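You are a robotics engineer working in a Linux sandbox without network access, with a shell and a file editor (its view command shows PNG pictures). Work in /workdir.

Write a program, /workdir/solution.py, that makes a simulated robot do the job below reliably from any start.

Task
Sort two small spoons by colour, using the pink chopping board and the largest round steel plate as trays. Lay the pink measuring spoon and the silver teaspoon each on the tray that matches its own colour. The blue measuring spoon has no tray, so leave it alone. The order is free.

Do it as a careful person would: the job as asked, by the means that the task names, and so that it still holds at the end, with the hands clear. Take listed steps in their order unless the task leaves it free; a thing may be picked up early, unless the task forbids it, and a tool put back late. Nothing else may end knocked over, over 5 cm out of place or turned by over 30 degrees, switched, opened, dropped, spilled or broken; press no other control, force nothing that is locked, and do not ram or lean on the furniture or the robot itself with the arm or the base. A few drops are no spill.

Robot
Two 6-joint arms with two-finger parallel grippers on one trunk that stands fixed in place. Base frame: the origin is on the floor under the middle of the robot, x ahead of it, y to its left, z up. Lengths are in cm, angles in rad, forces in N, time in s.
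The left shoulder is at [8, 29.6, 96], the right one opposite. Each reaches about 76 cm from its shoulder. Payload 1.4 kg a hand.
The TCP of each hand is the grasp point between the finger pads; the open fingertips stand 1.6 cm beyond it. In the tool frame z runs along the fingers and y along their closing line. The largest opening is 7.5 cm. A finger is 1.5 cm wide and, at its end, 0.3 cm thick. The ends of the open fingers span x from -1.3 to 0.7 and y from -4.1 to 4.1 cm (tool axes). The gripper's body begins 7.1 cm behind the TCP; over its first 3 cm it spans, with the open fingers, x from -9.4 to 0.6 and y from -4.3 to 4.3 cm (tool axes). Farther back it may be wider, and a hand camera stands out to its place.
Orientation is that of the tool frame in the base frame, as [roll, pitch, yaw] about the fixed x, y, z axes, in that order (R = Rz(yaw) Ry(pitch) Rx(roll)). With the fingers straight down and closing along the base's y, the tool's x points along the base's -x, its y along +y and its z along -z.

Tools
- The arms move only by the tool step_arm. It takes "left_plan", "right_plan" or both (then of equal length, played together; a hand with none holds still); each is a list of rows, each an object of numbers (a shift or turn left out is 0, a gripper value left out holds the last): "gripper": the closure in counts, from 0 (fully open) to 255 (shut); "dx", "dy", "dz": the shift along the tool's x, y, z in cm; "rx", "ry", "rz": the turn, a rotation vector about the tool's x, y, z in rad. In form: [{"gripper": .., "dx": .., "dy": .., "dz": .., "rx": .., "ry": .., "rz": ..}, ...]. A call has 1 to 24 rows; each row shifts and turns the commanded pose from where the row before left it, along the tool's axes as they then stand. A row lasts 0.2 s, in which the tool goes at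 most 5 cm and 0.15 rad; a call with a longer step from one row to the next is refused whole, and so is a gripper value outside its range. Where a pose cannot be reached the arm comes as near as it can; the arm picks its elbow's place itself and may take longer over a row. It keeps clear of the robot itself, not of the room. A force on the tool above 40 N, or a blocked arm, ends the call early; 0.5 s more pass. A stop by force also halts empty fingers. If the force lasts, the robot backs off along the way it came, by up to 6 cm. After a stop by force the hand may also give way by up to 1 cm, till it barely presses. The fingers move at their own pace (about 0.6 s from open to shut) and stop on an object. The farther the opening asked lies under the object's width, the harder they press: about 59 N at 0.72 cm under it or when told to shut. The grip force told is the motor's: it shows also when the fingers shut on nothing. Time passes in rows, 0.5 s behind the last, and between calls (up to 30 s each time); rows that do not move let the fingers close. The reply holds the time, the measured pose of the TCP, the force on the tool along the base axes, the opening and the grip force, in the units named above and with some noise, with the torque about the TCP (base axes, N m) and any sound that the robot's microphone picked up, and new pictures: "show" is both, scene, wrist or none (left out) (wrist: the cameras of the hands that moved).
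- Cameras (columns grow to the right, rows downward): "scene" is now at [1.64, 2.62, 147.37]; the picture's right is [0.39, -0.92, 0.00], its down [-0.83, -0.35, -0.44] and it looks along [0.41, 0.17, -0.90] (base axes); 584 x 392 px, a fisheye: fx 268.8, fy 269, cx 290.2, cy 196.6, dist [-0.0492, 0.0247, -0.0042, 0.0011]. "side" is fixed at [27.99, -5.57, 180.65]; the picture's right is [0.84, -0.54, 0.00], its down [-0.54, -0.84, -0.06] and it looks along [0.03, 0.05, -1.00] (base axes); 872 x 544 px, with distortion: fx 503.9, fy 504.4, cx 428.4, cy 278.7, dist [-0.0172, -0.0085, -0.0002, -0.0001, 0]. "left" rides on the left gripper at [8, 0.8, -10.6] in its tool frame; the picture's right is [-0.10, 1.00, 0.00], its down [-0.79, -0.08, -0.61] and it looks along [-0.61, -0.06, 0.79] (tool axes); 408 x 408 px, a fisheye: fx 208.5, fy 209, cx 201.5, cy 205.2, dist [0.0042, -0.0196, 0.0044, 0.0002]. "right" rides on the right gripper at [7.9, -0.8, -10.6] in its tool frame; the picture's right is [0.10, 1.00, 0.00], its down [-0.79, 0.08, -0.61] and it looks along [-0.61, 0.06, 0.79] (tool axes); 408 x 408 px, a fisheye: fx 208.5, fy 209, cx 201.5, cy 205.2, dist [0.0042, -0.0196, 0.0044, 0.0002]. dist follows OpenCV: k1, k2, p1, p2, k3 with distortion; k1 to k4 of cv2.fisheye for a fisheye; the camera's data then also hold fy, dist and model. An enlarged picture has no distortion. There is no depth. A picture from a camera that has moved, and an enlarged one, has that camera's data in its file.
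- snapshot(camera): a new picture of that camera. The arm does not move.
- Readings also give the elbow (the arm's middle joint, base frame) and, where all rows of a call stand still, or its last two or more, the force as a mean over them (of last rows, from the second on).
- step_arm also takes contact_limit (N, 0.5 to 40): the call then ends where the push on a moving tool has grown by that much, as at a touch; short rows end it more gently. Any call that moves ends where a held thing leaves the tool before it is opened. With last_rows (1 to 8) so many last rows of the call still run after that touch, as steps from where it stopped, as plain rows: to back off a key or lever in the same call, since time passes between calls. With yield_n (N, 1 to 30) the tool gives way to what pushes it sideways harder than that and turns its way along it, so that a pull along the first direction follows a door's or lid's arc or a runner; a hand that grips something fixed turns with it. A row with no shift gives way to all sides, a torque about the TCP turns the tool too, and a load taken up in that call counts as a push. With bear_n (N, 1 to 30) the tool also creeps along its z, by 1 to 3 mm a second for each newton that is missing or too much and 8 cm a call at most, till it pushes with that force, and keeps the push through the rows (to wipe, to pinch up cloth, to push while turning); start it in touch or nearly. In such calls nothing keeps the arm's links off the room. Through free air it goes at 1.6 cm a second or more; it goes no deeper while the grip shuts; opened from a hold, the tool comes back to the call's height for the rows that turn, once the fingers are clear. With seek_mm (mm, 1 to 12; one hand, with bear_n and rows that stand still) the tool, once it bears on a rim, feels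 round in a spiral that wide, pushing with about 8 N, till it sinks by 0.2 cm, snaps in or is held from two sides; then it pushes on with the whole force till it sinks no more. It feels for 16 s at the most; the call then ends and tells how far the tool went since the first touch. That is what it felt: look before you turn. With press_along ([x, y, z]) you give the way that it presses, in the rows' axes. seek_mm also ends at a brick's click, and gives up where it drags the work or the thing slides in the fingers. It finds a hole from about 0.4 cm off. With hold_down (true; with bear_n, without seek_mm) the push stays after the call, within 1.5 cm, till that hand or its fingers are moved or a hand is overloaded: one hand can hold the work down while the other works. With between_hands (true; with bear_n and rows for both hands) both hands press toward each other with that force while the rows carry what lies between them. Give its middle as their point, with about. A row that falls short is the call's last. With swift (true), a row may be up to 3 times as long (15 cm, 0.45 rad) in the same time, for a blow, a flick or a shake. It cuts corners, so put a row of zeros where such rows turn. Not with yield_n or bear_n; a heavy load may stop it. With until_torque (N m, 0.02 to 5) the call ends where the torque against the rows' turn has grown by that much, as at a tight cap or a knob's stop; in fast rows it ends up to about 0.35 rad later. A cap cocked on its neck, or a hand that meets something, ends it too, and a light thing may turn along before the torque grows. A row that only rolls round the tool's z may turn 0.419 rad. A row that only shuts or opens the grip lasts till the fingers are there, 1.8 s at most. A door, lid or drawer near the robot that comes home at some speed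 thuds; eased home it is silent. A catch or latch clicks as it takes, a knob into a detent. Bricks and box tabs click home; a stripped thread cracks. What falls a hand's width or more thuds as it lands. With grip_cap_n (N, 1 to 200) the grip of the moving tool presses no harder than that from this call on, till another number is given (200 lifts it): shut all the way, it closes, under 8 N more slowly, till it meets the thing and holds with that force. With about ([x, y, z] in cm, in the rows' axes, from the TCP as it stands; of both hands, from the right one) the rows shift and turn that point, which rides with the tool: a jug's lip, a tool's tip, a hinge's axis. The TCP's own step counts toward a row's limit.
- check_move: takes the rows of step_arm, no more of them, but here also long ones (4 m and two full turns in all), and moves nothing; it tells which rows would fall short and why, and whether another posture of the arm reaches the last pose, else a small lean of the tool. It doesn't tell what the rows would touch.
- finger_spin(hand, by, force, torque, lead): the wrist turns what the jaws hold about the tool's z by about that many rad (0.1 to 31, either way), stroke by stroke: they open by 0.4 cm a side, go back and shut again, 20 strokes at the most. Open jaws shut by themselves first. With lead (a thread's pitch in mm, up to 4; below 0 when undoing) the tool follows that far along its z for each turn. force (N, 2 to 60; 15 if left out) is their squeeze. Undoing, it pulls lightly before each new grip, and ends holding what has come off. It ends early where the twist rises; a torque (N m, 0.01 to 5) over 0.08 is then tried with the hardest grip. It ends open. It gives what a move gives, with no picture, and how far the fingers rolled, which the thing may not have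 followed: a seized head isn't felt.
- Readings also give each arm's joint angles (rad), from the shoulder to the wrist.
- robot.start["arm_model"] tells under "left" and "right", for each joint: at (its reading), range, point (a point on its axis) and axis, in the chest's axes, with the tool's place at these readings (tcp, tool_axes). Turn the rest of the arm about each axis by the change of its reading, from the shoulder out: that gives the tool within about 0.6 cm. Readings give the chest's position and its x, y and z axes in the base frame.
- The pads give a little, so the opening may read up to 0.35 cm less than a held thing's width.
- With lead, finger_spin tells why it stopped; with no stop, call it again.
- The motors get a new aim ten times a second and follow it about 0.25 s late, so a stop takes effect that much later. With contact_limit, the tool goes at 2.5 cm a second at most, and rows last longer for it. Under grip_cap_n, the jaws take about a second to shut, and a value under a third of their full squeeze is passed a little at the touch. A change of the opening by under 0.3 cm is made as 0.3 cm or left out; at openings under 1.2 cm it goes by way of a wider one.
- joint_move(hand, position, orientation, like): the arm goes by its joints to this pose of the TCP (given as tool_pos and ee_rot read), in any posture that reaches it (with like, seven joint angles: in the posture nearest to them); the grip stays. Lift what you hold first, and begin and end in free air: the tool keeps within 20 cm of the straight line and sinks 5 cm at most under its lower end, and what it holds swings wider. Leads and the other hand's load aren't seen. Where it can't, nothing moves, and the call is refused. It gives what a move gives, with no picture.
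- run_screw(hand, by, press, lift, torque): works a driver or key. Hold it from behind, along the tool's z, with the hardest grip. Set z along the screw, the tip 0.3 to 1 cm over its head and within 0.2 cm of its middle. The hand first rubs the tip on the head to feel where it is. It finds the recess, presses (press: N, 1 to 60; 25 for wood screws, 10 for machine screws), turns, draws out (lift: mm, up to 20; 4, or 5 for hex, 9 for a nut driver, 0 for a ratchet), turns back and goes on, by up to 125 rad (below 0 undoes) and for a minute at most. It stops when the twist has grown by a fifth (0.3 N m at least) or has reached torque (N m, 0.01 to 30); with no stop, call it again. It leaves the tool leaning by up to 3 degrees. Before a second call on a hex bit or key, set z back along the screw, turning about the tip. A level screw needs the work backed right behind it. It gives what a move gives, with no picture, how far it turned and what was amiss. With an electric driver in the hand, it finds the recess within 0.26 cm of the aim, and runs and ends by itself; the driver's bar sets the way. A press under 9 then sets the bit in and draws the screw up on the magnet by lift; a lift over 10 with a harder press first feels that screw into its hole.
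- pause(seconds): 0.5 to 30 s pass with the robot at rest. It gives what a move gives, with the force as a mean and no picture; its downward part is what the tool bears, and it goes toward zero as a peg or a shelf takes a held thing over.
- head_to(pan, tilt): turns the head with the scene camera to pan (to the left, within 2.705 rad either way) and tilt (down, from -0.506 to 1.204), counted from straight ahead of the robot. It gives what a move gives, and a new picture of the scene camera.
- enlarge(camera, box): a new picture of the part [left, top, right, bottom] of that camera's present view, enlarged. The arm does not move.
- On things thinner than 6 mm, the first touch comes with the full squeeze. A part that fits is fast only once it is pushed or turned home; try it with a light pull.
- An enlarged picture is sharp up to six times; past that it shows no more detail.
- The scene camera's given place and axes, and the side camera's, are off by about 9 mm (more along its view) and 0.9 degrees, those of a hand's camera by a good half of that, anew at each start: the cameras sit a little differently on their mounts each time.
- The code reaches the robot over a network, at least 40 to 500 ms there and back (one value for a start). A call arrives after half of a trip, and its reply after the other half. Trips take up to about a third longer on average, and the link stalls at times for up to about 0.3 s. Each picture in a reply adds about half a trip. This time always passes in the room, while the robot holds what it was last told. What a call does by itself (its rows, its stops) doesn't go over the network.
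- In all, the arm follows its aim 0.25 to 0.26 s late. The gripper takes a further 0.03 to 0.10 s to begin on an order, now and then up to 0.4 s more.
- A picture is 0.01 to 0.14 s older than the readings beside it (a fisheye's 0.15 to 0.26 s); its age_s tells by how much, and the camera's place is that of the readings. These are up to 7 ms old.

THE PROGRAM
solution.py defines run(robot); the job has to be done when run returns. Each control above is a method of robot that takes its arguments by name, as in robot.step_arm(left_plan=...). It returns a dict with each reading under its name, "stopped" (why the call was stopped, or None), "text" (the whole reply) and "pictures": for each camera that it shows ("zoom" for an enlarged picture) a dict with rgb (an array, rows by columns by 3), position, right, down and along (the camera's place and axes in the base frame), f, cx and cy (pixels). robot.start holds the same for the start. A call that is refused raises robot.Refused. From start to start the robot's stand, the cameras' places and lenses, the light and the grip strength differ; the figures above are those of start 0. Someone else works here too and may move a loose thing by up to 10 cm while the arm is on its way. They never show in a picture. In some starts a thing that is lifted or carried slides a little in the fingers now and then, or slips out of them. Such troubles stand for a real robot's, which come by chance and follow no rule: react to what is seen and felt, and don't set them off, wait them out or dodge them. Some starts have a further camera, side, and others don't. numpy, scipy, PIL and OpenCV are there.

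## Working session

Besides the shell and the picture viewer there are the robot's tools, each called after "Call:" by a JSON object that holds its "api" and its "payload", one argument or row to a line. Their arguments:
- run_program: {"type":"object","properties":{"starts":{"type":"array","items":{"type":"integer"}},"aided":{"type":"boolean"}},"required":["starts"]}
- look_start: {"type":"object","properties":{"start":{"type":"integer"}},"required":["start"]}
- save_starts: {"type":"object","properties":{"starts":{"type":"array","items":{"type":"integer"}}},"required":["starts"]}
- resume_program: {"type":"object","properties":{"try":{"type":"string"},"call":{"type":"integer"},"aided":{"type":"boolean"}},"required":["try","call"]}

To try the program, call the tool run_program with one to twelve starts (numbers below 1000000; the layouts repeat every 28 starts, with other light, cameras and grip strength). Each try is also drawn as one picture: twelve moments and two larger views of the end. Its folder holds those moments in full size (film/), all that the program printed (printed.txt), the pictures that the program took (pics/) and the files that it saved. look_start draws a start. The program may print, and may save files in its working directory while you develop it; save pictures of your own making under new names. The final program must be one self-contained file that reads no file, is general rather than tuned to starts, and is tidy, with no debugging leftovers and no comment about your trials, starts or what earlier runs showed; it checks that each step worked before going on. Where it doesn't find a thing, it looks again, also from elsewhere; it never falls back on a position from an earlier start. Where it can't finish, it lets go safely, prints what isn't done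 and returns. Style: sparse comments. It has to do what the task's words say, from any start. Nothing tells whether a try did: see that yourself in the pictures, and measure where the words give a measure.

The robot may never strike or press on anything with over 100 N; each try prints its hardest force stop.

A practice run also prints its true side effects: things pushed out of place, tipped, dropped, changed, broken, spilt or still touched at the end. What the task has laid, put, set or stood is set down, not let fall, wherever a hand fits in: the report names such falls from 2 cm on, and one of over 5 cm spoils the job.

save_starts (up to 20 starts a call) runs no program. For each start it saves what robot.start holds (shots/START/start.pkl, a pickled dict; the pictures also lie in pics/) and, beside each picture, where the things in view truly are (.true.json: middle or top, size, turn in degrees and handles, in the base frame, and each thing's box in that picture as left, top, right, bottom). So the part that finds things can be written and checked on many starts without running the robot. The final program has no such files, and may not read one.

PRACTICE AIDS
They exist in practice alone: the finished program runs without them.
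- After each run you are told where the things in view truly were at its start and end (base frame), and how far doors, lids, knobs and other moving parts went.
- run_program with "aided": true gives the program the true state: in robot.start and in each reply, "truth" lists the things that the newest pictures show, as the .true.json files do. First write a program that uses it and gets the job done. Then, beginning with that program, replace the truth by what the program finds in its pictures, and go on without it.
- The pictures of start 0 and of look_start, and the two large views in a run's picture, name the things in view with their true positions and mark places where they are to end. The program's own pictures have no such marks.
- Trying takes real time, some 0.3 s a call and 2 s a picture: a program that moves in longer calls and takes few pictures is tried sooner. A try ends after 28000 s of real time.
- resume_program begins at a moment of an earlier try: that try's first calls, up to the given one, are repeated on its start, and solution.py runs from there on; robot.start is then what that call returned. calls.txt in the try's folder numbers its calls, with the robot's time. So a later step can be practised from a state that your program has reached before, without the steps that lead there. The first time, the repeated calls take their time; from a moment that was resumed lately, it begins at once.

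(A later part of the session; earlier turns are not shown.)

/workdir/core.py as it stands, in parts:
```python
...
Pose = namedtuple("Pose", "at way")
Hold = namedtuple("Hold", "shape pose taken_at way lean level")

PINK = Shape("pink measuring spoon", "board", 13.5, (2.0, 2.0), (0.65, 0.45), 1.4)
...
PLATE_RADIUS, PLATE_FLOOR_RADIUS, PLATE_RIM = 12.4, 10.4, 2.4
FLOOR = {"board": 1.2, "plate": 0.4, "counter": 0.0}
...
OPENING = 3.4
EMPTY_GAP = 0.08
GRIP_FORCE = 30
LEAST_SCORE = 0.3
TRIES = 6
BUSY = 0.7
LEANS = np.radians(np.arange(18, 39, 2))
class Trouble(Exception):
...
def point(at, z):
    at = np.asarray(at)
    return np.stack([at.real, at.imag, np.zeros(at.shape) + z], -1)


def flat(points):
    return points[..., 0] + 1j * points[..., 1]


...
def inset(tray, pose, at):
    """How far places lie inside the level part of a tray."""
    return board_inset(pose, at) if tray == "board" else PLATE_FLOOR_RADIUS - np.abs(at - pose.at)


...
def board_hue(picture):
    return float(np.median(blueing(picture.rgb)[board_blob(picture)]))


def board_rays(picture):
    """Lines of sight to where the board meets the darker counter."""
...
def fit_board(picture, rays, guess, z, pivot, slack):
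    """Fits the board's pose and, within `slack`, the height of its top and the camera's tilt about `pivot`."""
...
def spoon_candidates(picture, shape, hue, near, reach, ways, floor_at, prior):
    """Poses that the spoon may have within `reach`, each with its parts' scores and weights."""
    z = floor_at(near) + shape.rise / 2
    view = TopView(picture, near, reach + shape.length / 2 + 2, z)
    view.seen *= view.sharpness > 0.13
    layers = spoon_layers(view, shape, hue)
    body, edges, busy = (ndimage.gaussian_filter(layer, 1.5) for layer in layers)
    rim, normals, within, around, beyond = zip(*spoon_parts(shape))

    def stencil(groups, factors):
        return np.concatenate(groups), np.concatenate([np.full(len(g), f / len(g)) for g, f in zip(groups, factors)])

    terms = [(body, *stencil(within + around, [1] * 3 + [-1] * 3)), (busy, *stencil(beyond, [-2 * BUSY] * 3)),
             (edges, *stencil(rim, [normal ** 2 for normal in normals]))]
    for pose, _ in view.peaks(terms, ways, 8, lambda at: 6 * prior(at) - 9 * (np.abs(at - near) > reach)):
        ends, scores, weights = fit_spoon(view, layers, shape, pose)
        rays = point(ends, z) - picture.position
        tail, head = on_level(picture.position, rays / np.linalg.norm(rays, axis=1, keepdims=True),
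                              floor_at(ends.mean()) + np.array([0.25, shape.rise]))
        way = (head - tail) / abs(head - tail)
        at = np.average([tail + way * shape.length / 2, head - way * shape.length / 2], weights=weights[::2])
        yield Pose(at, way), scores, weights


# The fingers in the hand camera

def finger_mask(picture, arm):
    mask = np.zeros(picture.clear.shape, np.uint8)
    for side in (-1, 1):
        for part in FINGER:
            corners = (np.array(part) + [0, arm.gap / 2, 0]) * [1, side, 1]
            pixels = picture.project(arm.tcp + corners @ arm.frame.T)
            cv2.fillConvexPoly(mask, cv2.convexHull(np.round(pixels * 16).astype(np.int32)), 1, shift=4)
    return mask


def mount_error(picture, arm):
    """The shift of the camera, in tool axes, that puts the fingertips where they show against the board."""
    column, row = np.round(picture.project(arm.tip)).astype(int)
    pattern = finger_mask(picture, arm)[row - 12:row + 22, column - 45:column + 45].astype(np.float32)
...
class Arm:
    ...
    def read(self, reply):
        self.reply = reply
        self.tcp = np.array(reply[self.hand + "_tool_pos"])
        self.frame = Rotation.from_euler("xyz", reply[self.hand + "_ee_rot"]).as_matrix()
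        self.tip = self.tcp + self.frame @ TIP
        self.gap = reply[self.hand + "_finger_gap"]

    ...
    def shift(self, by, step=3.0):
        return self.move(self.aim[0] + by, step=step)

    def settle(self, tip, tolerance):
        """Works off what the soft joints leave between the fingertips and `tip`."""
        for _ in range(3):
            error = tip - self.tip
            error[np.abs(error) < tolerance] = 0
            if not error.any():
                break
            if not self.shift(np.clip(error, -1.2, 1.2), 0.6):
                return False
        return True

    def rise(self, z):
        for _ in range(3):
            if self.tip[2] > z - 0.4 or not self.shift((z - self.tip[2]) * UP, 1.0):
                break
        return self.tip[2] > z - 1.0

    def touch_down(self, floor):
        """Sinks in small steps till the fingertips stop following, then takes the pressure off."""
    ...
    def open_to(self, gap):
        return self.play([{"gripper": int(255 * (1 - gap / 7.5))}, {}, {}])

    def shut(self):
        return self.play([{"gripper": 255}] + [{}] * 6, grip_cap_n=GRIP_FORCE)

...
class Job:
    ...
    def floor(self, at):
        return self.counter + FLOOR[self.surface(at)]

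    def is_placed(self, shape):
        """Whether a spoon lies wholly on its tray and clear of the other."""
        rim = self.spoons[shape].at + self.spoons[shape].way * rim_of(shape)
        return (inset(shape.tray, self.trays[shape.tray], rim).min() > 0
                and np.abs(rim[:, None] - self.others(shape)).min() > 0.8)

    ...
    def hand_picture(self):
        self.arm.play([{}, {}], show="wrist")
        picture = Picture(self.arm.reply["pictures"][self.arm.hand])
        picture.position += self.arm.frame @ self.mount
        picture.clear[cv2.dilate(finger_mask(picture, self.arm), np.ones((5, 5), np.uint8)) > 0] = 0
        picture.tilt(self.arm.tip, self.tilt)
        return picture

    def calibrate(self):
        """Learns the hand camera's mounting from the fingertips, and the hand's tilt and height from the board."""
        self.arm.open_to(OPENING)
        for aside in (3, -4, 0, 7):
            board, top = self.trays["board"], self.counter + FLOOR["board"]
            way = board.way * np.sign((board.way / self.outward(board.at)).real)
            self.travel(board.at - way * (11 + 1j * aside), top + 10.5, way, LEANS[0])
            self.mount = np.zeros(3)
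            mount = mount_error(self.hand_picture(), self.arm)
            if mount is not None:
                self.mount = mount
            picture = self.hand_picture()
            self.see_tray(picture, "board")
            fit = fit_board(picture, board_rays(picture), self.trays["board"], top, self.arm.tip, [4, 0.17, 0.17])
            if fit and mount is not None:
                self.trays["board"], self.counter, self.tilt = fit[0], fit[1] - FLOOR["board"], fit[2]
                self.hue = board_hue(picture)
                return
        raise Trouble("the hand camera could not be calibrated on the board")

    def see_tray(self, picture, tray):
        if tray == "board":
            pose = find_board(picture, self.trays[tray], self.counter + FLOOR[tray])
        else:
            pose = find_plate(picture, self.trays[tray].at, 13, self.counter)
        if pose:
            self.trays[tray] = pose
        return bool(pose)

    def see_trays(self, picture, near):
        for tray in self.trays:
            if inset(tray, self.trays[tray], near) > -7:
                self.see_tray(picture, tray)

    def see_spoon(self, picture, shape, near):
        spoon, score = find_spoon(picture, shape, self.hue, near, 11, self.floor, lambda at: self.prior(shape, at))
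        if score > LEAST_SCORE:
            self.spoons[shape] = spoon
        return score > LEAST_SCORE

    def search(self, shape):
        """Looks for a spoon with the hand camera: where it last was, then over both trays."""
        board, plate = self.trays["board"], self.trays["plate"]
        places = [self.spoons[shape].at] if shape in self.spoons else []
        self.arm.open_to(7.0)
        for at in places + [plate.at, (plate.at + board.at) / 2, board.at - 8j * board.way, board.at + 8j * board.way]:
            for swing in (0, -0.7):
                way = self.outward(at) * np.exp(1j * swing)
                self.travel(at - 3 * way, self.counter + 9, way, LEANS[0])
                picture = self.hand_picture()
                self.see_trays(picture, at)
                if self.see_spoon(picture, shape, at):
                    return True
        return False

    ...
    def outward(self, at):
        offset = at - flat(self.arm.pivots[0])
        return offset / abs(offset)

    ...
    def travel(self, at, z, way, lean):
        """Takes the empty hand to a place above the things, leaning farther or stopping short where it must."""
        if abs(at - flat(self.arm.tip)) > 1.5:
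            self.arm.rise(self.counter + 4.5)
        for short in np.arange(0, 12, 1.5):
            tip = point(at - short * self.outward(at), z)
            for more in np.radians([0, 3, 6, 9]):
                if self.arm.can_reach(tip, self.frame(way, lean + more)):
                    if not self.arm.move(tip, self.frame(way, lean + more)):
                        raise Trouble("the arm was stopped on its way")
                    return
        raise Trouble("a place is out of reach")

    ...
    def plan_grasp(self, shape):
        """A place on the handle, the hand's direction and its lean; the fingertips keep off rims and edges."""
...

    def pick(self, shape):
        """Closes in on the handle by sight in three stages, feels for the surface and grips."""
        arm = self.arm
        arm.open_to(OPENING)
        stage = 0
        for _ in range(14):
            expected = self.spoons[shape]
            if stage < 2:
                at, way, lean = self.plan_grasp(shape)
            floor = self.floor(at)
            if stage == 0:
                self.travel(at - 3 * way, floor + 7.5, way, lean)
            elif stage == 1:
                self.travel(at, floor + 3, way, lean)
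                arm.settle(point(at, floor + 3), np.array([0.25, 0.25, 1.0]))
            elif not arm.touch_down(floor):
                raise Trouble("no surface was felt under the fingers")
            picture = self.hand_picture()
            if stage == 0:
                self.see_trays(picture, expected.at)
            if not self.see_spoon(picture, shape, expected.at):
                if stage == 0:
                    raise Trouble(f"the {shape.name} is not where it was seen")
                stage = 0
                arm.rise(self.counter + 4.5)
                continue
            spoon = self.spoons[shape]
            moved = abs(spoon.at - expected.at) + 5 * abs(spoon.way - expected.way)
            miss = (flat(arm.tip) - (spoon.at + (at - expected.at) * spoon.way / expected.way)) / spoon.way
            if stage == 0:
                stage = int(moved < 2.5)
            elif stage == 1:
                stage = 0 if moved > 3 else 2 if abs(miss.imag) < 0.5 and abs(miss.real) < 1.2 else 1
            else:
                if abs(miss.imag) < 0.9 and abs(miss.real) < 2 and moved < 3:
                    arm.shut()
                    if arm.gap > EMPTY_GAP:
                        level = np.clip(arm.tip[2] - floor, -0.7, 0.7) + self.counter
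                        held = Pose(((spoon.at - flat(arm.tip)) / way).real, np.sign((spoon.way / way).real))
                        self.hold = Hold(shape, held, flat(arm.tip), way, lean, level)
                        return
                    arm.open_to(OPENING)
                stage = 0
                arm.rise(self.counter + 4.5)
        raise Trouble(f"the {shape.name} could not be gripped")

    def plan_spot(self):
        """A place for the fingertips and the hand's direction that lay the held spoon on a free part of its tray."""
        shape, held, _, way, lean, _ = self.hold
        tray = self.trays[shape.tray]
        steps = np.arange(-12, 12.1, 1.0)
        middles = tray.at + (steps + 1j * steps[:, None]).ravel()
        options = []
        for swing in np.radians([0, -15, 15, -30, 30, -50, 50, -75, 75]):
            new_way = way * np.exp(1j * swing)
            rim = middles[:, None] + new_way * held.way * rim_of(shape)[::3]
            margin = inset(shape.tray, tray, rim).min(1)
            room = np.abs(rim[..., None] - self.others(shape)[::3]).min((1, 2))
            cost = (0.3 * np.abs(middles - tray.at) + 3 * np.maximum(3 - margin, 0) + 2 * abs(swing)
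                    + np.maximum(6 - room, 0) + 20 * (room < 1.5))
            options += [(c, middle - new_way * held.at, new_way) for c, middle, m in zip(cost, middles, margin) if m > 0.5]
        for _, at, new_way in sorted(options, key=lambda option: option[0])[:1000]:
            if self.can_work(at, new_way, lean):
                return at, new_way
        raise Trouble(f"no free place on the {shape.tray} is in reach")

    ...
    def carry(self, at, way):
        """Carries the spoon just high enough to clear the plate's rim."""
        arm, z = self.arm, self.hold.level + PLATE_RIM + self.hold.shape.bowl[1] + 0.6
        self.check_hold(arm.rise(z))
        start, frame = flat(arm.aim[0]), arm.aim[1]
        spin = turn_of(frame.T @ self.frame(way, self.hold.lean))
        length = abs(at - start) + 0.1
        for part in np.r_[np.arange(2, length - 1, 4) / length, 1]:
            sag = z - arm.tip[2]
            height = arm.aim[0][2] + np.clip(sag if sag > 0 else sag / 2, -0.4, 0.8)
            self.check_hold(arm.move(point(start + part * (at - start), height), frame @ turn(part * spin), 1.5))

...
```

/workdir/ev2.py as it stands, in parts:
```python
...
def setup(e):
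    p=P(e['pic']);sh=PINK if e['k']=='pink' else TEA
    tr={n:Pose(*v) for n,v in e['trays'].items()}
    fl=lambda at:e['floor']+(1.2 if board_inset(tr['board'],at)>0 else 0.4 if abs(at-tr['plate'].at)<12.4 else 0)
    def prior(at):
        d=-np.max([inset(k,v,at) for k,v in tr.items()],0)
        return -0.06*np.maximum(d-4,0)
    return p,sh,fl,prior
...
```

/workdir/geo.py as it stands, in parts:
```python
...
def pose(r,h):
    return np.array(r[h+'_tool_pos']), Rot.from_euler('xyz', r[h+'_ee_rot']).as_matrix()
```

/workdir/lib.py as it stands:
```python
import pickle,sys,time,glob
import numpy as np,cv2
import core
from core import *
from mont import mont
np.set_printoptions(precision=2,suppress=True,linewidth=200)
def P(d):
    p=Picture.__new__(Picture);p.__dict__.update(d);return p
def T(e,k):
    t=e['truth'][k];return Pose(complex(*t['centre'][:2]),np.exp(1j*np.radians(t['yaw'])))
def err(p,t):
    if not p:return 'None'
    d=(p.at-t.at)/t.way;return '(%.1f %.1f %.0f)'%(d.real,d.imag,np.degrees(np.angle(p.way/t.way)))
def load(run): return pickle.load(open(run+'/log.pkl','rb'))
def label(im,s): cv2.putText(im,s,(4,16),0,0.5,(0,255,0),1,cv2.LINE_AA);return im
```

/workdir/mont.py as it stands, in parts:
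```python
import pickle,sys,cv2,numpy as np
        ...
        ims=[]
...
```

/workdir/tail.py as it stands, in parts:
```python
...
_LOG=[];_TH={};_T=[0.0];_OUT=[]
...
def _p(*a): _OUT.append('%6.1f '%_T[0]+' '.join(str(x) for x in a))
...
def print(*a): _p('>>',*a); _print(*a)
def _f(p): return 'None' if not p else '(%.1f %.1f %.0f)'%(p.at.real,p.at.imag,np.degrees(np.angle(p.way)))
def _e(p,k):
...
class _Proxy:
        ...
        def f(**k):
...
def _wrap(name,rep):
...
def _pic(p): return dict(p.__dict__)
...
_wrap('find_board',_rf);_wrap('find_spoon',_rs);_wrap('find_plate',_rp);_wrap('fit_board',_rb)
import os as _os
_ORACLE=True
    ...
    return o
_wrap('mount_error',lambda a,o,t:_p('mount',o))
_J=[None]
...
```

```bash
cd /workdir && python - <<'E'
s=open('core.py').read()
def rep(a,b):
    global s
    assert s.count(a)==1,(s.count(a),a)
    s=s.replace(a,b)
def between(a,b,new):
    global s
    i=s.index(a);j=s.index(b,i);s=s[:i]+new+s[j:]
rep('''        yield Pose(at, way), scores, weights

''','''        yield Pose(at, way), scores, weights


def find_spoon(picture, shape, hue, near, reach, floor_at, prior):
    """The best pose of the whole spoon and its score."""
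    ways = np.exp(2j * np.pi * np.arange(72) / 72)
    return max(((pose, (scores.mean() + scores[1:].min()) / 2 + prior(pose.at)) for pose, scores, _ in
                spoon_candidates(picture, shape, hue, near, reach, ways, floor_at, prior)), key=lambda fit: fit[1])


def track_spoon(picture, shape, hue, expected, reach, floor_at):
    """The best pose close to the expected one and its score, by the parts that are seen well."""
    ways = expected.way * np.exp(1j * np.radians(np.arange(-16, 17, 4)))
    return max(((pose, np.average(scores, weights=np.sqrt(weights))) for pose, scores, weights in
                spoon_candidates(picture, shape, hue, expected.at, reach, ways, floor_at, lambda at: 0)),
               key=lambda fit: fit[1])

''')
between("    def settle(self","    def rise(self","")
between("    def calibrate(self):","    def see_tray(self",'''    def calibrate(self):
        """Learns the hand camera's mounting from the fingertips, and the hand's tilt and height from the board."""
        self.arm.open_to(OPENING)
        for aside in (3, -4, 0, 7, -7):
            board, top = self.trays["board"], self.counter + FLOOR["board"]
            way = board.way * np.sign((board.way / self.outward(board.at)).real)
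            self.travel(board.at - way * (11 + 1j * aside), top + 9, way, LEANS[0])
            mount = mount_error(self.hand_picture(), self.arm)
            if mount is not None:
                self.mount += mount
            picture = self.hand_picture()
            self.see_tray(picture, "board")
            fit = fit_board(picture, board_rays(picture), self.trays["board"], top, self.arm.tip, [6, 0.2, 0.2])
            if fit:
                self.trays["board"], self.counter = fit[0], fit[1] - FLOOR["board"]
                self.tilt += fit[2]
                if mount is not None:
                    self.hue = board_hue(picture)
                    return
        raise Trouble("the hand camera could not be calibrated on the board")

''')
between("    def see_spoon(self","    def search(self",'''    def track(self, picture, shape, reach):
        spoon, score = track_spoon(picture, shape, self.hue, self.spoons[shape], reach, self.floor)
        if score < LEAST_SCORE:
            raise Trouble(f"the {shape.name} is not where it was seen")
        self.spoons[shape] = spoon
        return spoon

''')
rep('''                if self.see_spoon(picture, shape, at):
                    return True
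''','''                spoon, score = find_spoon(picture, shape, self.hue, at, 9, self.floor, lambda at: self.prior(shape, at))
                if score > LEAST_SCORE + 0.15:
                    self.spoons[shape] = spoon
                    return True
''')
between("    def pick(self, shape):","    def plan_spot(self",'''    def pick(self, shape):
        """Closes in on the handle by sight, feels for the surface and grips."""
        arm = self.arm
        arm.open_to(OPENING)
        for _ in range(3):
            expected = self.spoons[shape]
            at, way, lean = self.plan_grasp(shape)
            self.travel(at - 3 * way, self.floor(at) + 7.5, way, lean)
            picture = self.hand_picture()
            self.see_trays(picture, at)
            if abs(self.track(picture, shape, 7).at - expected.at) < 4:
                break
        at, way, lean = self.plan_grasp(shape)
        grip = (at - self.spoons[shape].at) / self.spoons[shape].way

        def miss():
            spoon = self.track(self.hand_picture(), shape, 3)
            return (flat(arm.tip) - spoon.at - grip * spoon.way) / way

        self.travel(at, self.floor(at) + 3, way, lean)
        for _ in range(4):
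            error = miss()
            if abs(error.real) < 1.2 and abs(error.imag) < 0.4:
                break
            arm.shift(point(-way * (0.7 * error.real * (abs(error.real) > 1.2) + 1j * error.imag), 0), 0.6)
        if not arm.touch_down(self.floor(at)):
            raise Trouble("no surface was felt under the fingers")
        if abs(arm.tip[2] - self.floor(at)) < 1.5 and self.is_level(at):
            self.counter += arm.tip[2] - self.floor(at)
        error = miss()
        if abs(error.real) > 2.5 or abs(error.imag) > 1:
            raise Trouble(f"the fingers missed the {shape.name}")
        arm.shut()
        if arm.gap < EMPTY_GAP:
            raise Trouble("the fingers shut on nothing")
        spoon = self.spoons[shape]
        held = Pose(((spoon.at - flat(arm.tip)) / way).real, np.sign((spoon.way / way).real))
        self.hold = Hold(shape, held, flat(arm.tip), way, lean)

''')
rep('''    def is_placed(self, shape):''','''    def is_level(self, at):
        return max(inset(tray, pose, at) for tray, pose in self.trays.items()) > 2

    def is_placed(self, shape):''')
rep('"shape pose taken_at way lean level"','"shape pose taken_at way lean"')
rep("shape, held, _, way, lean, _ = self.hold","shape, held, _, way, lean = self.hold")
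rep("self.hold.level + PLATE_RIM + self.hold.shape.bowl[1] + 0.6","self.counter + CARRY_HEIGHT")
rep('''            sag = z - arm.tip[2]
            height = arm.aim[0][2] + np.clip(sag if sag > 0 else sag / 2, -0.4, 0.8)
''','''            sag = z - arm.tip[2]
            height = arm.aim[0][2] + np.clip(0.7 * sag, -0.6, 0.8) * (abs(sag) > 0.3)
''')
rep("LEAST_SCORE = 0.3\n","CARRY_HEIGHT = PLATE_RIM + 2.1\nLEAST_SCORE = 0.35\n")
s=s.replace("self.counter + 4.5","self.counter + CARRY_HEIGHT")
open('core.py','w').write(s)
t=open('tail.py').read()
i=t.index("import os as _os");j=t.index("_wrap('mount_error'")
t=t[:i]+'''def _rt(a,o,t):
    k='pink' if a[1] is PINK else 'tea'
    _p('track',k,_f(o[0]),'%.2f'%o[1],_e(o[0],k),t)
    J=_J[0]
    _LOG.append(dict(kind='spoon',track=tuple(a[3]),t=_T[0],k=k,pic=_pic(a[0]),hue=a[2],near=a[3].at,reach=a[4],floor=J.counter,trays={n:tuple(v) for n,v in J.trays.items()},out=(tuple(o[0]) if o[0] else None,o[1]),truth=_cp.deepcopy(_TH),holding=bool(J.hold),tip=J.arm.tip))
_wrap('track_spoon',_rt)
'''+t[j:]
open('tail.py','w').write(t)
E
cat core.py tail.py > solution.py && python -c "import solution" && cat > ev5.py <<'E'
from lib import *
from ev2 import setup
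from multiprocessing import Pool
def one(f):
    R=[];rng=np.random.default_rng(0)
    for e in pickle.load(open(f,'rb')):
        p,sh,fl,prior=setup(e);t=T(e,e['k'])
        if p.fisheye is None or abs(flat(e['tip'])-t.at)>7:continue
        h=e['tip'][2]-fl(t.at);reach=7 if h>5 else 3
        o=Pose(*e['out'][0]);base=o.at if abs(o.at-t.at)<3.5 else t.at
        x=Pose(base+(1.5 if h>5 else .6)*complex(*rng.normal(size=2)),t.way*np.exp(0.04j*rng.normal()))
        c,s=track_spoon(p,sh,e['hue'],x,reach,fl)
        F=[]
        for off in (-10j,10j,9):
            c2,s2=track_spoon(p,sh,e['hue'],Pose(t.at+off*t.way*(1.1 if h>5 else .7),t.way),reach,fl)
            d=(c2.at-t.at)/t.way
            if abs(d.imag)>2.5 or abs(d.real)>4:F.append((s2,err(c2,t)))
        R.append((f[5:-4],e['t'],e['k'],'high' if h>5 else 'low',s,(c.at-t.at)/t.way,np.degrees(np.angle(c.way/t.way)),max(F,default=(-1,''))))
    return R
if __name__=='__main__':
    with Pool(2) as pool:R=sum(pool.map(one,sorted(glob.glob('data/%s*.pkl'%(sys.argv[1] if len(sys.argv)>1 else ''))),1),[])
    G={}
    for r in R:
        G.setdefault(r[2:4],[]).append((r[4],r[5].real,r[5].imag,r[6],r[7][0]))
        if r[4]<0.5 or r[7][0]>0.4 or abs(r[6])>6:print(r[0],r[1],r[2:4],'%.2f'%r[4],np.round(r[5],1),round(r[6]),'false %.2f'%r[7][0],r[7][1])
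    for g,v in sorted(G.items()):
        v=np.array(v);print(g,len(v),'score',np.percentile(v[:,0],[0,10,50]),'along',np.percentile(v[:,1],[0,50,100]),'deg',np.percentile(v[:,3],[0,50,100]),'false',np.percentile(v[:,4],[50,90,100]))
E
time python ev5.py
```

```text
008_start0 90.1 ('tea', 'high') 0.82 (-0.3+0.2j) 2 false 0.45 (-5.0 -17.4 21)
008_start0 117.8 ('tea', 'high') 0.82 (-0.3+0.3j) 1 false 0.47 (-4.7 -17.1 18)
008_start0 176.4 ('tea', 'high') 0.82 (-0.3+0.3j) 1 false 0.49 (-4.7 -17.1 18)
008_start0 258.9 ('tea', 'high') 0.82 (-0.3+0.2j) 2 false 0.48 (-4.5 -17.0 17)
008_start0 310.6 ('tea', 'high') 0.82 (-0.3+0.2j) 2 false 0.43 (-5.2 -17.3 21)
008_start1 85.9 ('tea', 'high') 0.82 (0.1-0.2j) 0 false 0.46 (-3.9 -16.9 11)
008_start1 134.6 ('tea', 'high') 0.52 (0.1-0.2j) -1 false 0.42 (-6.8 -10.4 20)
008_start2 100.5 ('tea', 'high') 0.79 (1.1-0.3j) 0 false 0.43 (-2.8 -17.9 16)
008_start2 345.3 ('tea', 'high') 0.78 (1.1-0.3j) -1 false 0.44 (-1.7 -17.8 14)
009_start10 23.5 ('tea', 'high') 0.80 (0.5-0.2j) 1 false 0.41 (-3.3 -17.1 15)
009_start11 24.2 ('tea', 'high') 0.80 (0.9-0.2j) -1 false 0.45 (-3.1 -16.9 13)
009_start11 30.0 ('tea', 'high') 0.74 (1+0.2j) 1 false 0.61 (16.5 -3.0 2)
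009_start11 83.8 ('tea', 'high') 0.73 (0.9+0.2j) 1 false 0.60 (16.2 -2.9 2)
009_start13 21.9 ('tea', 'high') 0.80 (0.2-0.2j) 2 false 0.41 (-3.7 -17.5 21)
009_start2 20.4 ('tea', 'high') 0.80 (1.1-0.5j) 0 false 0.41 (-3.5 -17.5 14)
009_start3 40.7 ('tea', 'high') 0.80 (1.1-0.1j) -1 false 0.41 (-3.5 -16.8 12)
009_start5 22.1 ('tea', 'high') 0.81 (0.3+0.1j) -1 false 0.44 (-4.3 -16.9 10)
009_start6 22.0 ('tea', 'high') 0.80 (-0.2-0.1j) 0 false 0.43 (-4.8 -17.3 18)
009_start7 23.4 ('tea', 'high') 0.82 (0.4-0.2j) -5 false 0.44 (-4.3 -15.8 -7)
009_start7 105.3 ('pink', 'high') 0.79 (0.5-0.4j) -9 false 0.23 (-4.3 -4.9 -4)
009_start7 108.3 ('pink', 'low') 0.79 (0.5-0.1j) -8 false -1.00 
009_start7 124.1 ('pink', 'low') 0.74 (0.5-0.1j) -8 false -1.00 
009_start9 21.5 ('tea', 'high') 0.80 (0.4-0.2j) 0 false 0.42 (-4.2 -17.3 19)
('pink', 'high') 17 score [0.64 0.71 0.77] along [-1.03  0.4   1.38] deg [-8.75 -3.1   0.29] false [0.23 0.24 0.26]
('pink', 'low') 34 score [0.55 0.73 0.77] along [-0.94  0.25  1.2 ] deg [-7.78 -2.5   1.17] false [-1.   -0.19  0.27]
('tea', 'high') 32 score [0.52 0.78 0.81] along [-0.64  0.57  1.29] deg [-5.39  0.13  2.49] false [0.41 0.48 0.61]
('tea', 'low') 51 score [0.5  0.73 0.77] along [-0.58  0.5   1.52] deg [-5.85  0.3   2.96] false [-1. -1. -0.]
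real	0m42.086s
user	1m19.461s
sys	0m2.344s
```

```bash
cd /workdir && wc -l core.py tail.py && sed -n 1,420p core.py
```

```text
  881 core.py
   77 tail.py
  958 total
"""Lays the pink measuring spoon on the pink board and the teaspoon on the large steel plate.

Lengths are in cm. Places and directions on the counter are complex numbers, x + iy.
"""
from collections import namedtuple

import cv2
import numpy as np
from scipy import ndimage
from scipy.optimize import least_squares
from scipy.spatial.transform import Rotation

Shape = namedtuple("Shape", "name tray length bowl handle rise")
Pose = namedtuple("Pose", "at way")
Hold = namedtuple("Hold", "shape pose taken_at way lean")

PINK = Shape("pink measuring spoon", "board", 13.5, (2.0, 2.0), (0.65, 0.45), 1.4)
TEA = Shape("teaspoon", "plate", 14.0, (2.2, 1.45), (0.45, 0.25), 1.2)
SPOONS = (TEA, PINK)
BOARD_HALF = (11.0, 17.5)
PLATE_RADIUS, PLATE_FLOOR_RADIUS, PLATE_RIM = 12.4, 10.4, 2.4
FLOOR = {"board": 1.2, "plate": 0.4, "counter": 0.0}

TIP = np.array([0.7, 0.0, 1.6])
UP = np.array([0.0, 0.0, 1.0])
FINGER = (
    [[0.7, 0, 1.6], [0.7, 0.15, 1.6], [-0.9, 0, 1.6], [0.7, 0.68, -0.3], [-1.7, 0, -0.3]],
    [[0.7, 0, -0.3], [0.7, 0.68, -0.3], [-1.7, 0, -0.3], [0.7, 2.7, -6], [0.7, 0, -7], [-4.5, 0, -7]],
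)
OPENING = 3.4
EMPTY_GAP = 0.08
GRIP_FORCE = 30
CARRY_HEIGHT = PLATE_RIM + 2.1
LEAST_SCORE = 0.35
TRIES = 6
BUSY = 0.7
LEANS = np.radians(np.arange(18, 39, 2))


class Trouble(Exception):
    pass


# Geometry

def turn(vector):
    return cv2.Rodrigues(np.asarray(vector, float))[0]


def turn_of(matrix):
    return Rotation.from_matrix(matrix).as_rotvec()


def point(at, z):
    at = np.asarray(at)
    return np.stack([at.real, at.imag, np.zeros(at.shape) + z], -1)


def flat(points):
    return points[..., 0] + 1j * points[..., 1]


def hand_frame(way, lean):
    """Fingers down, closing across `way` and leaning toward it."""
    return turn([0, 0, np.angle(way)]) @ turn([0, -lean, 0]) @ np.diag([-1.0, 1.0, -1.0])


def board_inset(board, at):
    local = (at - board.at) / board.way
    dx, dy = np.abs(local.real) - BOARD_HALF[0] + 1, np.abs(local.imag) - BOARD_HALF[1] + 1
    return 1 - np.hypot(np.maximum(dx, 0), np.maximum(dy, 0)) - np.minimum(np.maximum(dx, dy), 0)


def inset(tray, pose, at):
    """How far places lie inside the level part of a tray."""
    return board_inset(pose, at) if tray == "board" else PLATE_FLOOR_RADIUS - np.abs(at - pose.at)


def outline(shape):
    """Points and outward normals along the handle and round the bowl, the bowl toward +x."""
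    a, b = shape.bowl
    along = np.linspace(0.3 - shape.length / 2, shape.length / 2 - 2 * a - 0.6, 14)
    half = np.linspace(*shape.handle, 14)
    angle = np.linspace(-2.5, 2.5, 18)
    normal = b * np.cos(angle) + 1j * a * np.sin(angle)
    handle = np.r_[along + 1j * half, along - 1j * half], np.repeat([1j, -1j], 14)
    bowl = shape.length / 2 - a + a * np.cos(angle) + 1j * b * np.sin(angle), normal / np.abs(normal)
    return handle, bowl


def rim_of(shape):
    return np.concatenate([part[0] for part in outline(shape)])


# Pictures

class Picture:
    def __init__(self, data):
        self.rgb = data["rgb"]
        self.position = np.array(data["position"], float)
        self.axes = np.array([data["right"], data["down"], data["along"]], float)
        self.focal = np.array([data["f"], data.get("fy", data["f"])])
        self.centre = np.array([data["cx"], data["cy"]])
        self.fisheye = np.r_[np.ravel(data["dist"])[::-1], 1] if data.get("model") == "fisheye" else None
        self.clear = np.ones(self.rgb.shape[:2], np.uint8)
        if self.fisheye is not None:
            rows, columns = np.indices(self.clear.shape)
            self.clear[np.hypot(columns - self.centre[0], rows - self.centre[1]) > 1.02 * self.focal[0]] = 0

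    def project(self, points):
        v = (points - self.position) @ self.axes.T
        if self.fisheye is None:
            scale = 1 / np.maximum(v[..., 2], 1e-3)
        else:
            radius = np.hypot(v[..., 0], v[..., 1]) + 1e-9
            angle = np.minimum(np.arctan2(radius, v[..., 2]), 1.5)
            scale = angle * np.polyval(self.fisheye, angle ** 2) / radius
        return v[..., :2] * scale[..., None] * self.focal + self.centre

    def rays(self, pixels):
        v = (pixels - self.centre) / self.focal
        radius = np.hypot(v[..., 0], v[..., 1]) + 1e-9
        angle = np.arctan(radius)
        if self.fisheye is not None:
            for _ in range(6):
                angle = radius / np.polyval(self.fisheye, angle ** 2)
        return np.c_[v * (np.sin(angle) / radius)[:, None], np.cos(angle)] @ self.axes

    def tilt(self, pivot, vector):
        rotation = turn(vector)
        self.position = pivot + rotation @ (self.position - pivot)
        self.axes = self.axes @ rotation.T


def on_level(origin, rays, z):
    return flat(origin + rays * ((origin[2] - z) / np.maximum(-rays[:, 2], 0.05))[:, None])


def redness(rgb):
    rgb = rgb.astype(np.float32)
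    return (rgb[..., 0] - rgb[..., 1]) / (rgb[..., 0] + rgb[..., 1] + 40)


def blueing(rgb):
    """Hue among the reds: about 0 for red, 1 for magenta."""
    rgb = rgb.astype(np.float32)
    return (rgb[..., 2] - rgb[..., 1]) / np.maximum(rgb[..., 0] - rgb[..., 1], 10)


def ramp(value, low, high):
    return np.clip((value - low) / (high - low), 0, 1).astype(np.float32)


class TopView:
    """A picture redrawn as seen from straight above the level z."""
    CELL = 0.1

    def __init__(self, picture, middle, half, z):
        steps = np.arange(-half, half, self.CELL)
        self.corner = middle - half * (1 + 1j)
        self.places = middle + steps + 1j * steps[:, None]
        self.pixels = picture.project(point(self.places, z)).astype(np.float32)
        self.rgb = cv2.remap(picture.rgb, self.pixels, None, cv2.INTER_LINEAR, borderMode=cv2.BORDER_REPLICATE)
        self.seen = self.redraw(picture.clear).astype(np.float32)
        self.sharpness = 1 / (1 + (np.abs(self.places - flat(picture.position)) / (picture.position[2] - z)) ** 2)

    def redraw(self, mask):
        return cv2.remap(mask, self.pixels, None, cv2.INTER_NEAREST)

    def edges(self, blur):
        """Edge strength (0 to 1) and twice the normal's angle, as one complex number."""
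        logs = cv2.GaussianBlur(np.log(self.rgb.astype(np.float32) + 40), None, 0.8)
        slope = (cv2.Sobel(logs, -1, 1, 0) + 1j * cv2.Sobel(logs, -1, 0, 1)) / 8
        edge = (slope ** 2).mean(2) / ((np.abs(slope) ** 2).mean(2) + 0.025 ** 2)
        return ndimage.gaussian_filter(edge * cv2.erode(self.seen, None), blur / self.CELL)

    def sample(self, layer, at):
        cells = (at - self.corner) / self.CELL
        return ndimage.map_coordinates(layer, [cells.imag, cells.real], order=1)

    def peaks(self, terms, ways, count, prior):
        """The best poses of a stencil, given as (layer, points, weights); complex layers hold edges."""
        best = way_of = None
        for way in ways:
            total = 0
            for layer, points, weights in terms:
                cells = np.round(points * way / (2 * self.CELL))
                size = int(np.abs(cells).max()) + 1
                kernel = np.zeros((2 * size + 1,) * 2, complex)
                np.add.at(kernel, (cells.imag.astype(int) + size, cells.real.astype(int) + size), weights)
                pairs = [(layer, kernel.real)]
                if np.iscomplexobj(layer):
                    kernel *= way ** 2
                    pairs = [(layer.real, kernel.real), (layer.imag, kernel.imag)]
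                for values, part in pairs:
                    total = total + cv2.filter2D(values[::2, ::2].astype(np.float32), -1, part,
                                                 borderType=cv2.BORDER_CONSTANT)
            if best is None:
                best, way_of = total, np.full(total.shape, way, complex)
            way_of[total > best] = way
            best = np.maximum(best, total)
        best = best + prior(self.places[::2, ::2])
        rows, columns = np.nonzero(best == ndimage.maximum_filter(best, 9))
        order = np.argsort(-best[rows, columns])[:count]
        return [(Pose(self.corner + 2 * self.CELL * (c + 1j * r), way_of[r, c]), best[r, c])
                for r, c in zip(rows[order], columns[order])]


# Finding the trays

def board_colour(picture):
    """Masks of what has the board's colour and of what is much darker; glare and spoons are in neither."""
    rgb = cv2.GaussianBlur(picture.rgb, None, 0.8)
    red = (redness(rgb) > 0.26) & (blueing(rgb) > 0) & (blueing(rgb) < 0.36) & (picture.clear > 0)
    bright = ndimage.binary_opening(red & (rgb[..., 0] > 100), iterations=2)
    level = np.median(rgb[bright, 0]) if bright.any() else 255
    board = ndimage.binary_opening(red & (rgb[..., 0] > 0.62 * level), iterations=2)
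    return board, (rgb[..., 0] < 0.55 * level) & (picture.clear > 0)


def board_blob(picture):
    labels, _ = ndimage.label(board_colour(picture)[0])
    return labels == 1 + np.argmax(np.bincount(labels.ravel(), minlength=2)[1:])


def board_hue(picture):
    return float(np.median(blueing(picture.rgb)[board_blob(picture)]))


def board_rays(picture):
    """Lines of sight to where the board meets the darker counter."""
    blob = ndimage.binary_fill_holes(board_blob(picture))
    edge = blob & ~ndimage.binary_erosion(blob) & ndimage.binary_erosion(picture.clear, iterations=3)
    edge &= ndimage.binary_dilation(board_colour(picture)[1], iterations=len(blob) // 120)
    pixels = np.argwhere(edge)[:, ::-1].astype(float)
    return picture.rays(pixels[::1 + len(pixels) // 250]) if len(pixels) > 60 else None


def fit_board(picture, rays, guess, z, pivot, slack):
    """Fits the board's pose and, within `slack`, the height of its top and the camera's tilt about `pivot`."""
    if rays is None:
        return None
    depth = picture.position[2] - z

    def misses(x):
        rotation = turn([x[4], x[5], 0])
        origin = pivot + rotation @ (picture.position - pivot)
        at = on_level(origin, rays @ rotation.T, z + x[3])
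        board = Pose(guess.at + x[0] + 1j * x[1], guess.way * np.exp(1j * x[2]))
        return board, at, board_inset(board, at) * depth / np.linalg.norm(point(at, z + x[3]) - origin, axis=1)

    x, limits = np.zeros(6), np.r_[8, 8, 0.4, slack]
    for scale in (1.0, 0.4, 0.15):
        x = least_squares(lambda x: np.r_[scale * np.arctan(misses(x)[2] / scale), 0.1 * x / limits], x,
                          bounds=(-limits, limits), x_scale=limits, max_nfev=25).x
    board, at, miss = misses(x)
    local = (at[np.abs(miss) < 0.35] - board.at) / board.way
    sides = np.argmax(np.array([local.real, local.imag, -local.real, -local.imag]).T / np.tile(BOARD_HALF, 2), 1)
    if len(sides) < 0.6 * len(rays) or np.bincount(sides, minlength=4).min() < 4:
        return None
    return board, z + x[3], np.r_[x[4:], 0]


def find_whole_board(picture):
    """The board's pose and the height of its top, which follows from its size."""
    rays = board_rays(picture)
    if rays is None:
        return None
    unit = on_level(picture.position, rays, picture.position[2] - 1) - flat(picture.position)
    middle, sides, angle = cv2.minAreaRect(point(100 * unit, 0)[:, :2].astype(np.float32))
    depth = 200 * np.sqrt(np.prod(BOARD_HALF) / max(np.prod(sides), 1))
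    way = np.exp(1j * np.radians(angle)) * (1 if sides[0] < sides[1] else 1j)
    guess = Pose(flat(picture.position) + complex(*middle) * depth / 100, way)
    fit = fit_board(picture, rays, guess, picture.position[2] - depth, picture.position, [10, 1e-4, 1e-4])
    return fit and fit[:2]


def find_board(picture, near, z):
    """The pose, close to `near`, at which the board covers most of its colour and least of the dark."""
    view = TopView(picture, near.at, 33, z)
    red, dark = (view.redraw(mask.astype(np.float32)) * view.sharpness for mask in board_colour(picture))
    area = (np.arange(-10.9, 11, 0.2) + 1j * np.arange(-17.4, 17.5, 0.2)[:, None]).ravel()
    ways = near.way * np.exp(1j * np.radians(np.arange(-24, 25, 3)))
    board, score = view.peaks([(red - dark, area, 1.0)], ways, 1, lambda at: -np.abs(at - near.at) / 100)[0]
    covered = view.sample(view.sharpness * view.seen, board.at + board.way * area).sum()
    return board if score > 0.55 * covered > 0 and abs(board.at - near.at) < 13 else None


def find_plate(picture, near, reach, counter):
    view = TopView(picture, near, reach + PLATE_RADIUS, counter + PLATE_RIM)
    normals = np.exp(2j * np.pi * np.arange(90) / 90)
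    radii = PLATE_RADIUS + np.array([-0.6, -0.3, 0.0])
    stencil = (view.edges(0.2), np.outer(radii, normals).ravel(), np.tile(normals ** 2, 3) / 270)
    for plate, score in view.peaks([stencil], [1], 3, lambda at: -np.abs(at - near) / 1000):
        seen = view.sample(view.seen, plate.at + PLATE_RADIUS * normals).mean()
        colour = view.sample(np.abs(redness(view.rgb)), plate.at + 6 * normals)
        if score > 0.4 * max(seen, 0.45) and np.median(colour) < 0.15:
            return plate
    return None


# Finding the spoons

def spoon_layers(view, shape, hue):
    """Per cell: how much it looks like the spoon's body, the edges, and how busy the picture is."""
    red = redness(view.rgb)
    pink = ramp(red, 0.05, 0.12) * ramp(blueing(view.rgb) - hue, 0.05, 0.14) * ramp(view.rgb[..., 0], 80, 130)
    edges = view.edges(0.12)
    if shape is PINK:
        return ndimage.gaussian_filter(pink * view.seen, 1), edges, np.zeros_like(pink)
    nearest = ndimage.distance_transform_edt(view.seen == 0, return_distances=False, return_indices=True)
    ground = cv2.medianBlur(view.rgb[tuple(nearest)], 51)
    shade = np.log((view.rgb.max(2) + 40.0) / (ground.max(2) + 40.0))
    contrast = ramp(np.hypot(shade / 0.3, (red - redness(ground)) / 0.15), 0.15, 1)
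    steel = view.seen * (1 - cv2.dilate(cv2.blur(pink, (5, 5)), np.ones((7, 7))))
    body = np.maximum(contrast, ramp(np.abs(edges), 0.1, 0.5)) * (1 - ramp(red, 0.2, 0.32))
    return ndimage.gaussian_filter(body * steel, 1), edges * steel, np.abs(edges) * steel


def spoon_parts(shape):
    """For the tail, the handle and the bowl: outline, normals, points within, around and farther out."""
    (handle, across), (bowl, outward) = outline(shape)
    end, middle = -shape.length / 2, shape.length / 2 - shape.bowl[0]
    backward = -np.exp(1j * np.linspace(-1.2, 1.2, 7))
    tail = end + shape.handle[0] * (1 + backward)
    parts = [(tail, backward, end + np.array([0.3, 0.6, 0.9 + 0j])),
             (handle, across, handle.real + 0.3j * handle.imag),
             (bowl, outward, np.r_[middle + 0.7 * (bowl - middle), middle + 0.3 * (bowl - middle)])]
    return [(rim, normals, within, rim + 0.6 * normals, rim + 1.3 * normals) for rim, normals, within in parts]


def part_scores(view, layers, shape, ends):
    """For each pair of ends: how well each part matches, and how well it can be seen."""
    body, edges, busy = layers
    span = (ends[:, 1:] - ends[:, :1]) / shape.length
    way = span / np.abs(span)
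    scores, weights = [], []
    for rim, normals, *areas in spoon_parts(shape):
        rim, within, around, beyond = (ends.mean(1, keepdims=True) + span * p.real + 1j * way * p.imag
                                       for p in (rim, *areas))
        edge = (view.sample(edges, rim) / (normals * way) ** 2).real.mean(1)
        fill = view.sample(body, within).mean(1) - view.sample(body, around).mean(1)
        seen = view.sample(view.seen, rim).mean(1)
        scores.append(((edge + fill) / 2 - BUSY * view.sample(busy, beyond).mean(1)) / np.maximum(seen, 0.7))
        weights.append(seen * view.sample(view.sharpness, rim).mean(1) ** 2 + 1e-6)
    return np.array(scores), np.array(weights)


def fit_spoon(view, layers, shape, pose):
    """Moves both ends of the spoon's outline to fit; returns them with the parts' scores and weights."""
    grid = (np.arange(-1, 2) + 1j * np.arange(-1, 2)[:, None]).ravel()
    moves = np.stack(np.meshgrid(grid, grid), -1).reshape(-1, 2) * pose.way
    ends = pose.at + pose.way * shape.length * np.array([-0.5, 0.5])
    for step in (0.6, 0.6, 0.3, 0.3, 0.15, 0.15, 0.07):
        options = ends + step * moves
        scores, weights = part_scores(view, layers, shape, options)
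        stretch = np.maximum(np.abs(np.abs(options[:, 1] - options[:, 0]) / shape.length - 1.02) - 0.08, 0)
        best = np.argmax(np.average(scores, 0, np.sqrt(weights)) - 2 * stretch)
        ends = options[best]
    return ends, scores[:, best], weights[:, best]


def spoon_candidates(picture, shape, hue, near, reach, ways, floor_at, prior):
    """Poses that the spoon may have within `reach`, each with its parts' scores and weights."""
    z = floor_at(near) + shape.rise / 2
    view = TopView(picture, near, reach + shape.length / 2 + 2, z)
    view.seen *= view.sharpness > 0.13
    layers = spoon_layers(view, shape, hue)
    body, edges, busy = (ndimage.gaussian_filter(layer, 1.5) for layer in layers)
    rim, normals, within, around, beyond = zip(*spoon_parts(shape))

    def stencil(groups, factors):
        return np.concatenate(groups), np.concatenate([np.full(len(g), f / len(g)) for g, f in zip(groups, factors)])

    terms = [(body, *stencil(within + around, [1] * 3 + [-1] * 3)), (busy, *stencil(beyond, [-2 * BUSY] * 3)),
             (edges, *stencil(rim, [normal ** 2 for normal in normals]))]
    for pose, _ in view.peaks(terms, ways, 8, lambda at: 6 * prior(at) - 9 * (np.abs(at - near) > reach)):
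        ends, scores, weights = fit_spoon(view, layers, shape, pose)
        rays = point(ends, z) - picture.position
        tail, head = on_level(picture.position, rays / np.linalg.norm(rays, axis=1, keepdims=True),
                              floor_at(ends.mean()) + np.array([0.25, shape.rise]))
        way = (head - tail) / abs(head - tail)
        at = np.average([tail + way * shape.length / 2, head - way * shape.length / 2], weights=weights[::2])
        yield Pose(at, way), scores, weights


def find_spoon(picture, shape, hue, near, reach, floor_at, prior):
    """The best pose of the whole spoon and its score."""
    ways = np.exp(2j * np.pi * np.arange(72) / 72)
    return max(((pose, (scores.mean() + scores[1:].min()) / 2 + prior(pose.at)) for pose, scores, _ in
                spoon_candidates(picture, shape, hue, near, reach, ways, floor_at, prior)), key=lambda fit: fit[1])


def track_spoon(picture, shape, hue, expected, reach, floor_at):
    """The best pose close to the expected one and its score, by the parts that are seen well."""
    ways = expected.way * np.exp(1j * np.radians(np.arange(-16, 17, 4)))
    return max(((pose, np.average(scores, weights=np.sqrt(weights))) for pose, scores, weights in
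                spoon_candidates(picture, shape, hue, expected.at, reach, ways, floor_at, lambda at: 0)),
               key=lambda fit: fit[1])


# The fingers in the hand camera

def finger_mask(picture, arm):
    mask = np.zeros(picture.clear.shape, np.uint8)
    for side in (-1, 1):
        for part in FINGER:
            corners = (np.array(part) + [0, arm.gap / 2, 0]) * [1, side, 1]
            pixels = picture.project(arm.tcp + corners @ arm.frame.T)
            cv2.fillConvexPoly(mask, cv2.convexHull(np.round(pixels * 16).astype(np.int32)), 1, shift=4)
    return mask


def mount_error(picture, arm):
    """The shift of the camera, in tool axes, that puts the fingertips where they show against the board."""
    column, row = np.round(picture.project(arm.tip)).astype(int)
    pattern = finger_mask(picture, arm)[row - 12:row + 22, column - 45:column + 45].astype(np.float32)
    red = picture.rgb[row - 36:row + 46, column - 69:column + 69, 0]
    dark = 1 - ramp(red / np.percentile(red, 65), 0.45, 0.8)
    _, score, _, place = cv2.minMaxLoc(cv2.matchTemplate(dark, pattern, cv2.TM_CCOEFF_NORMED))
```

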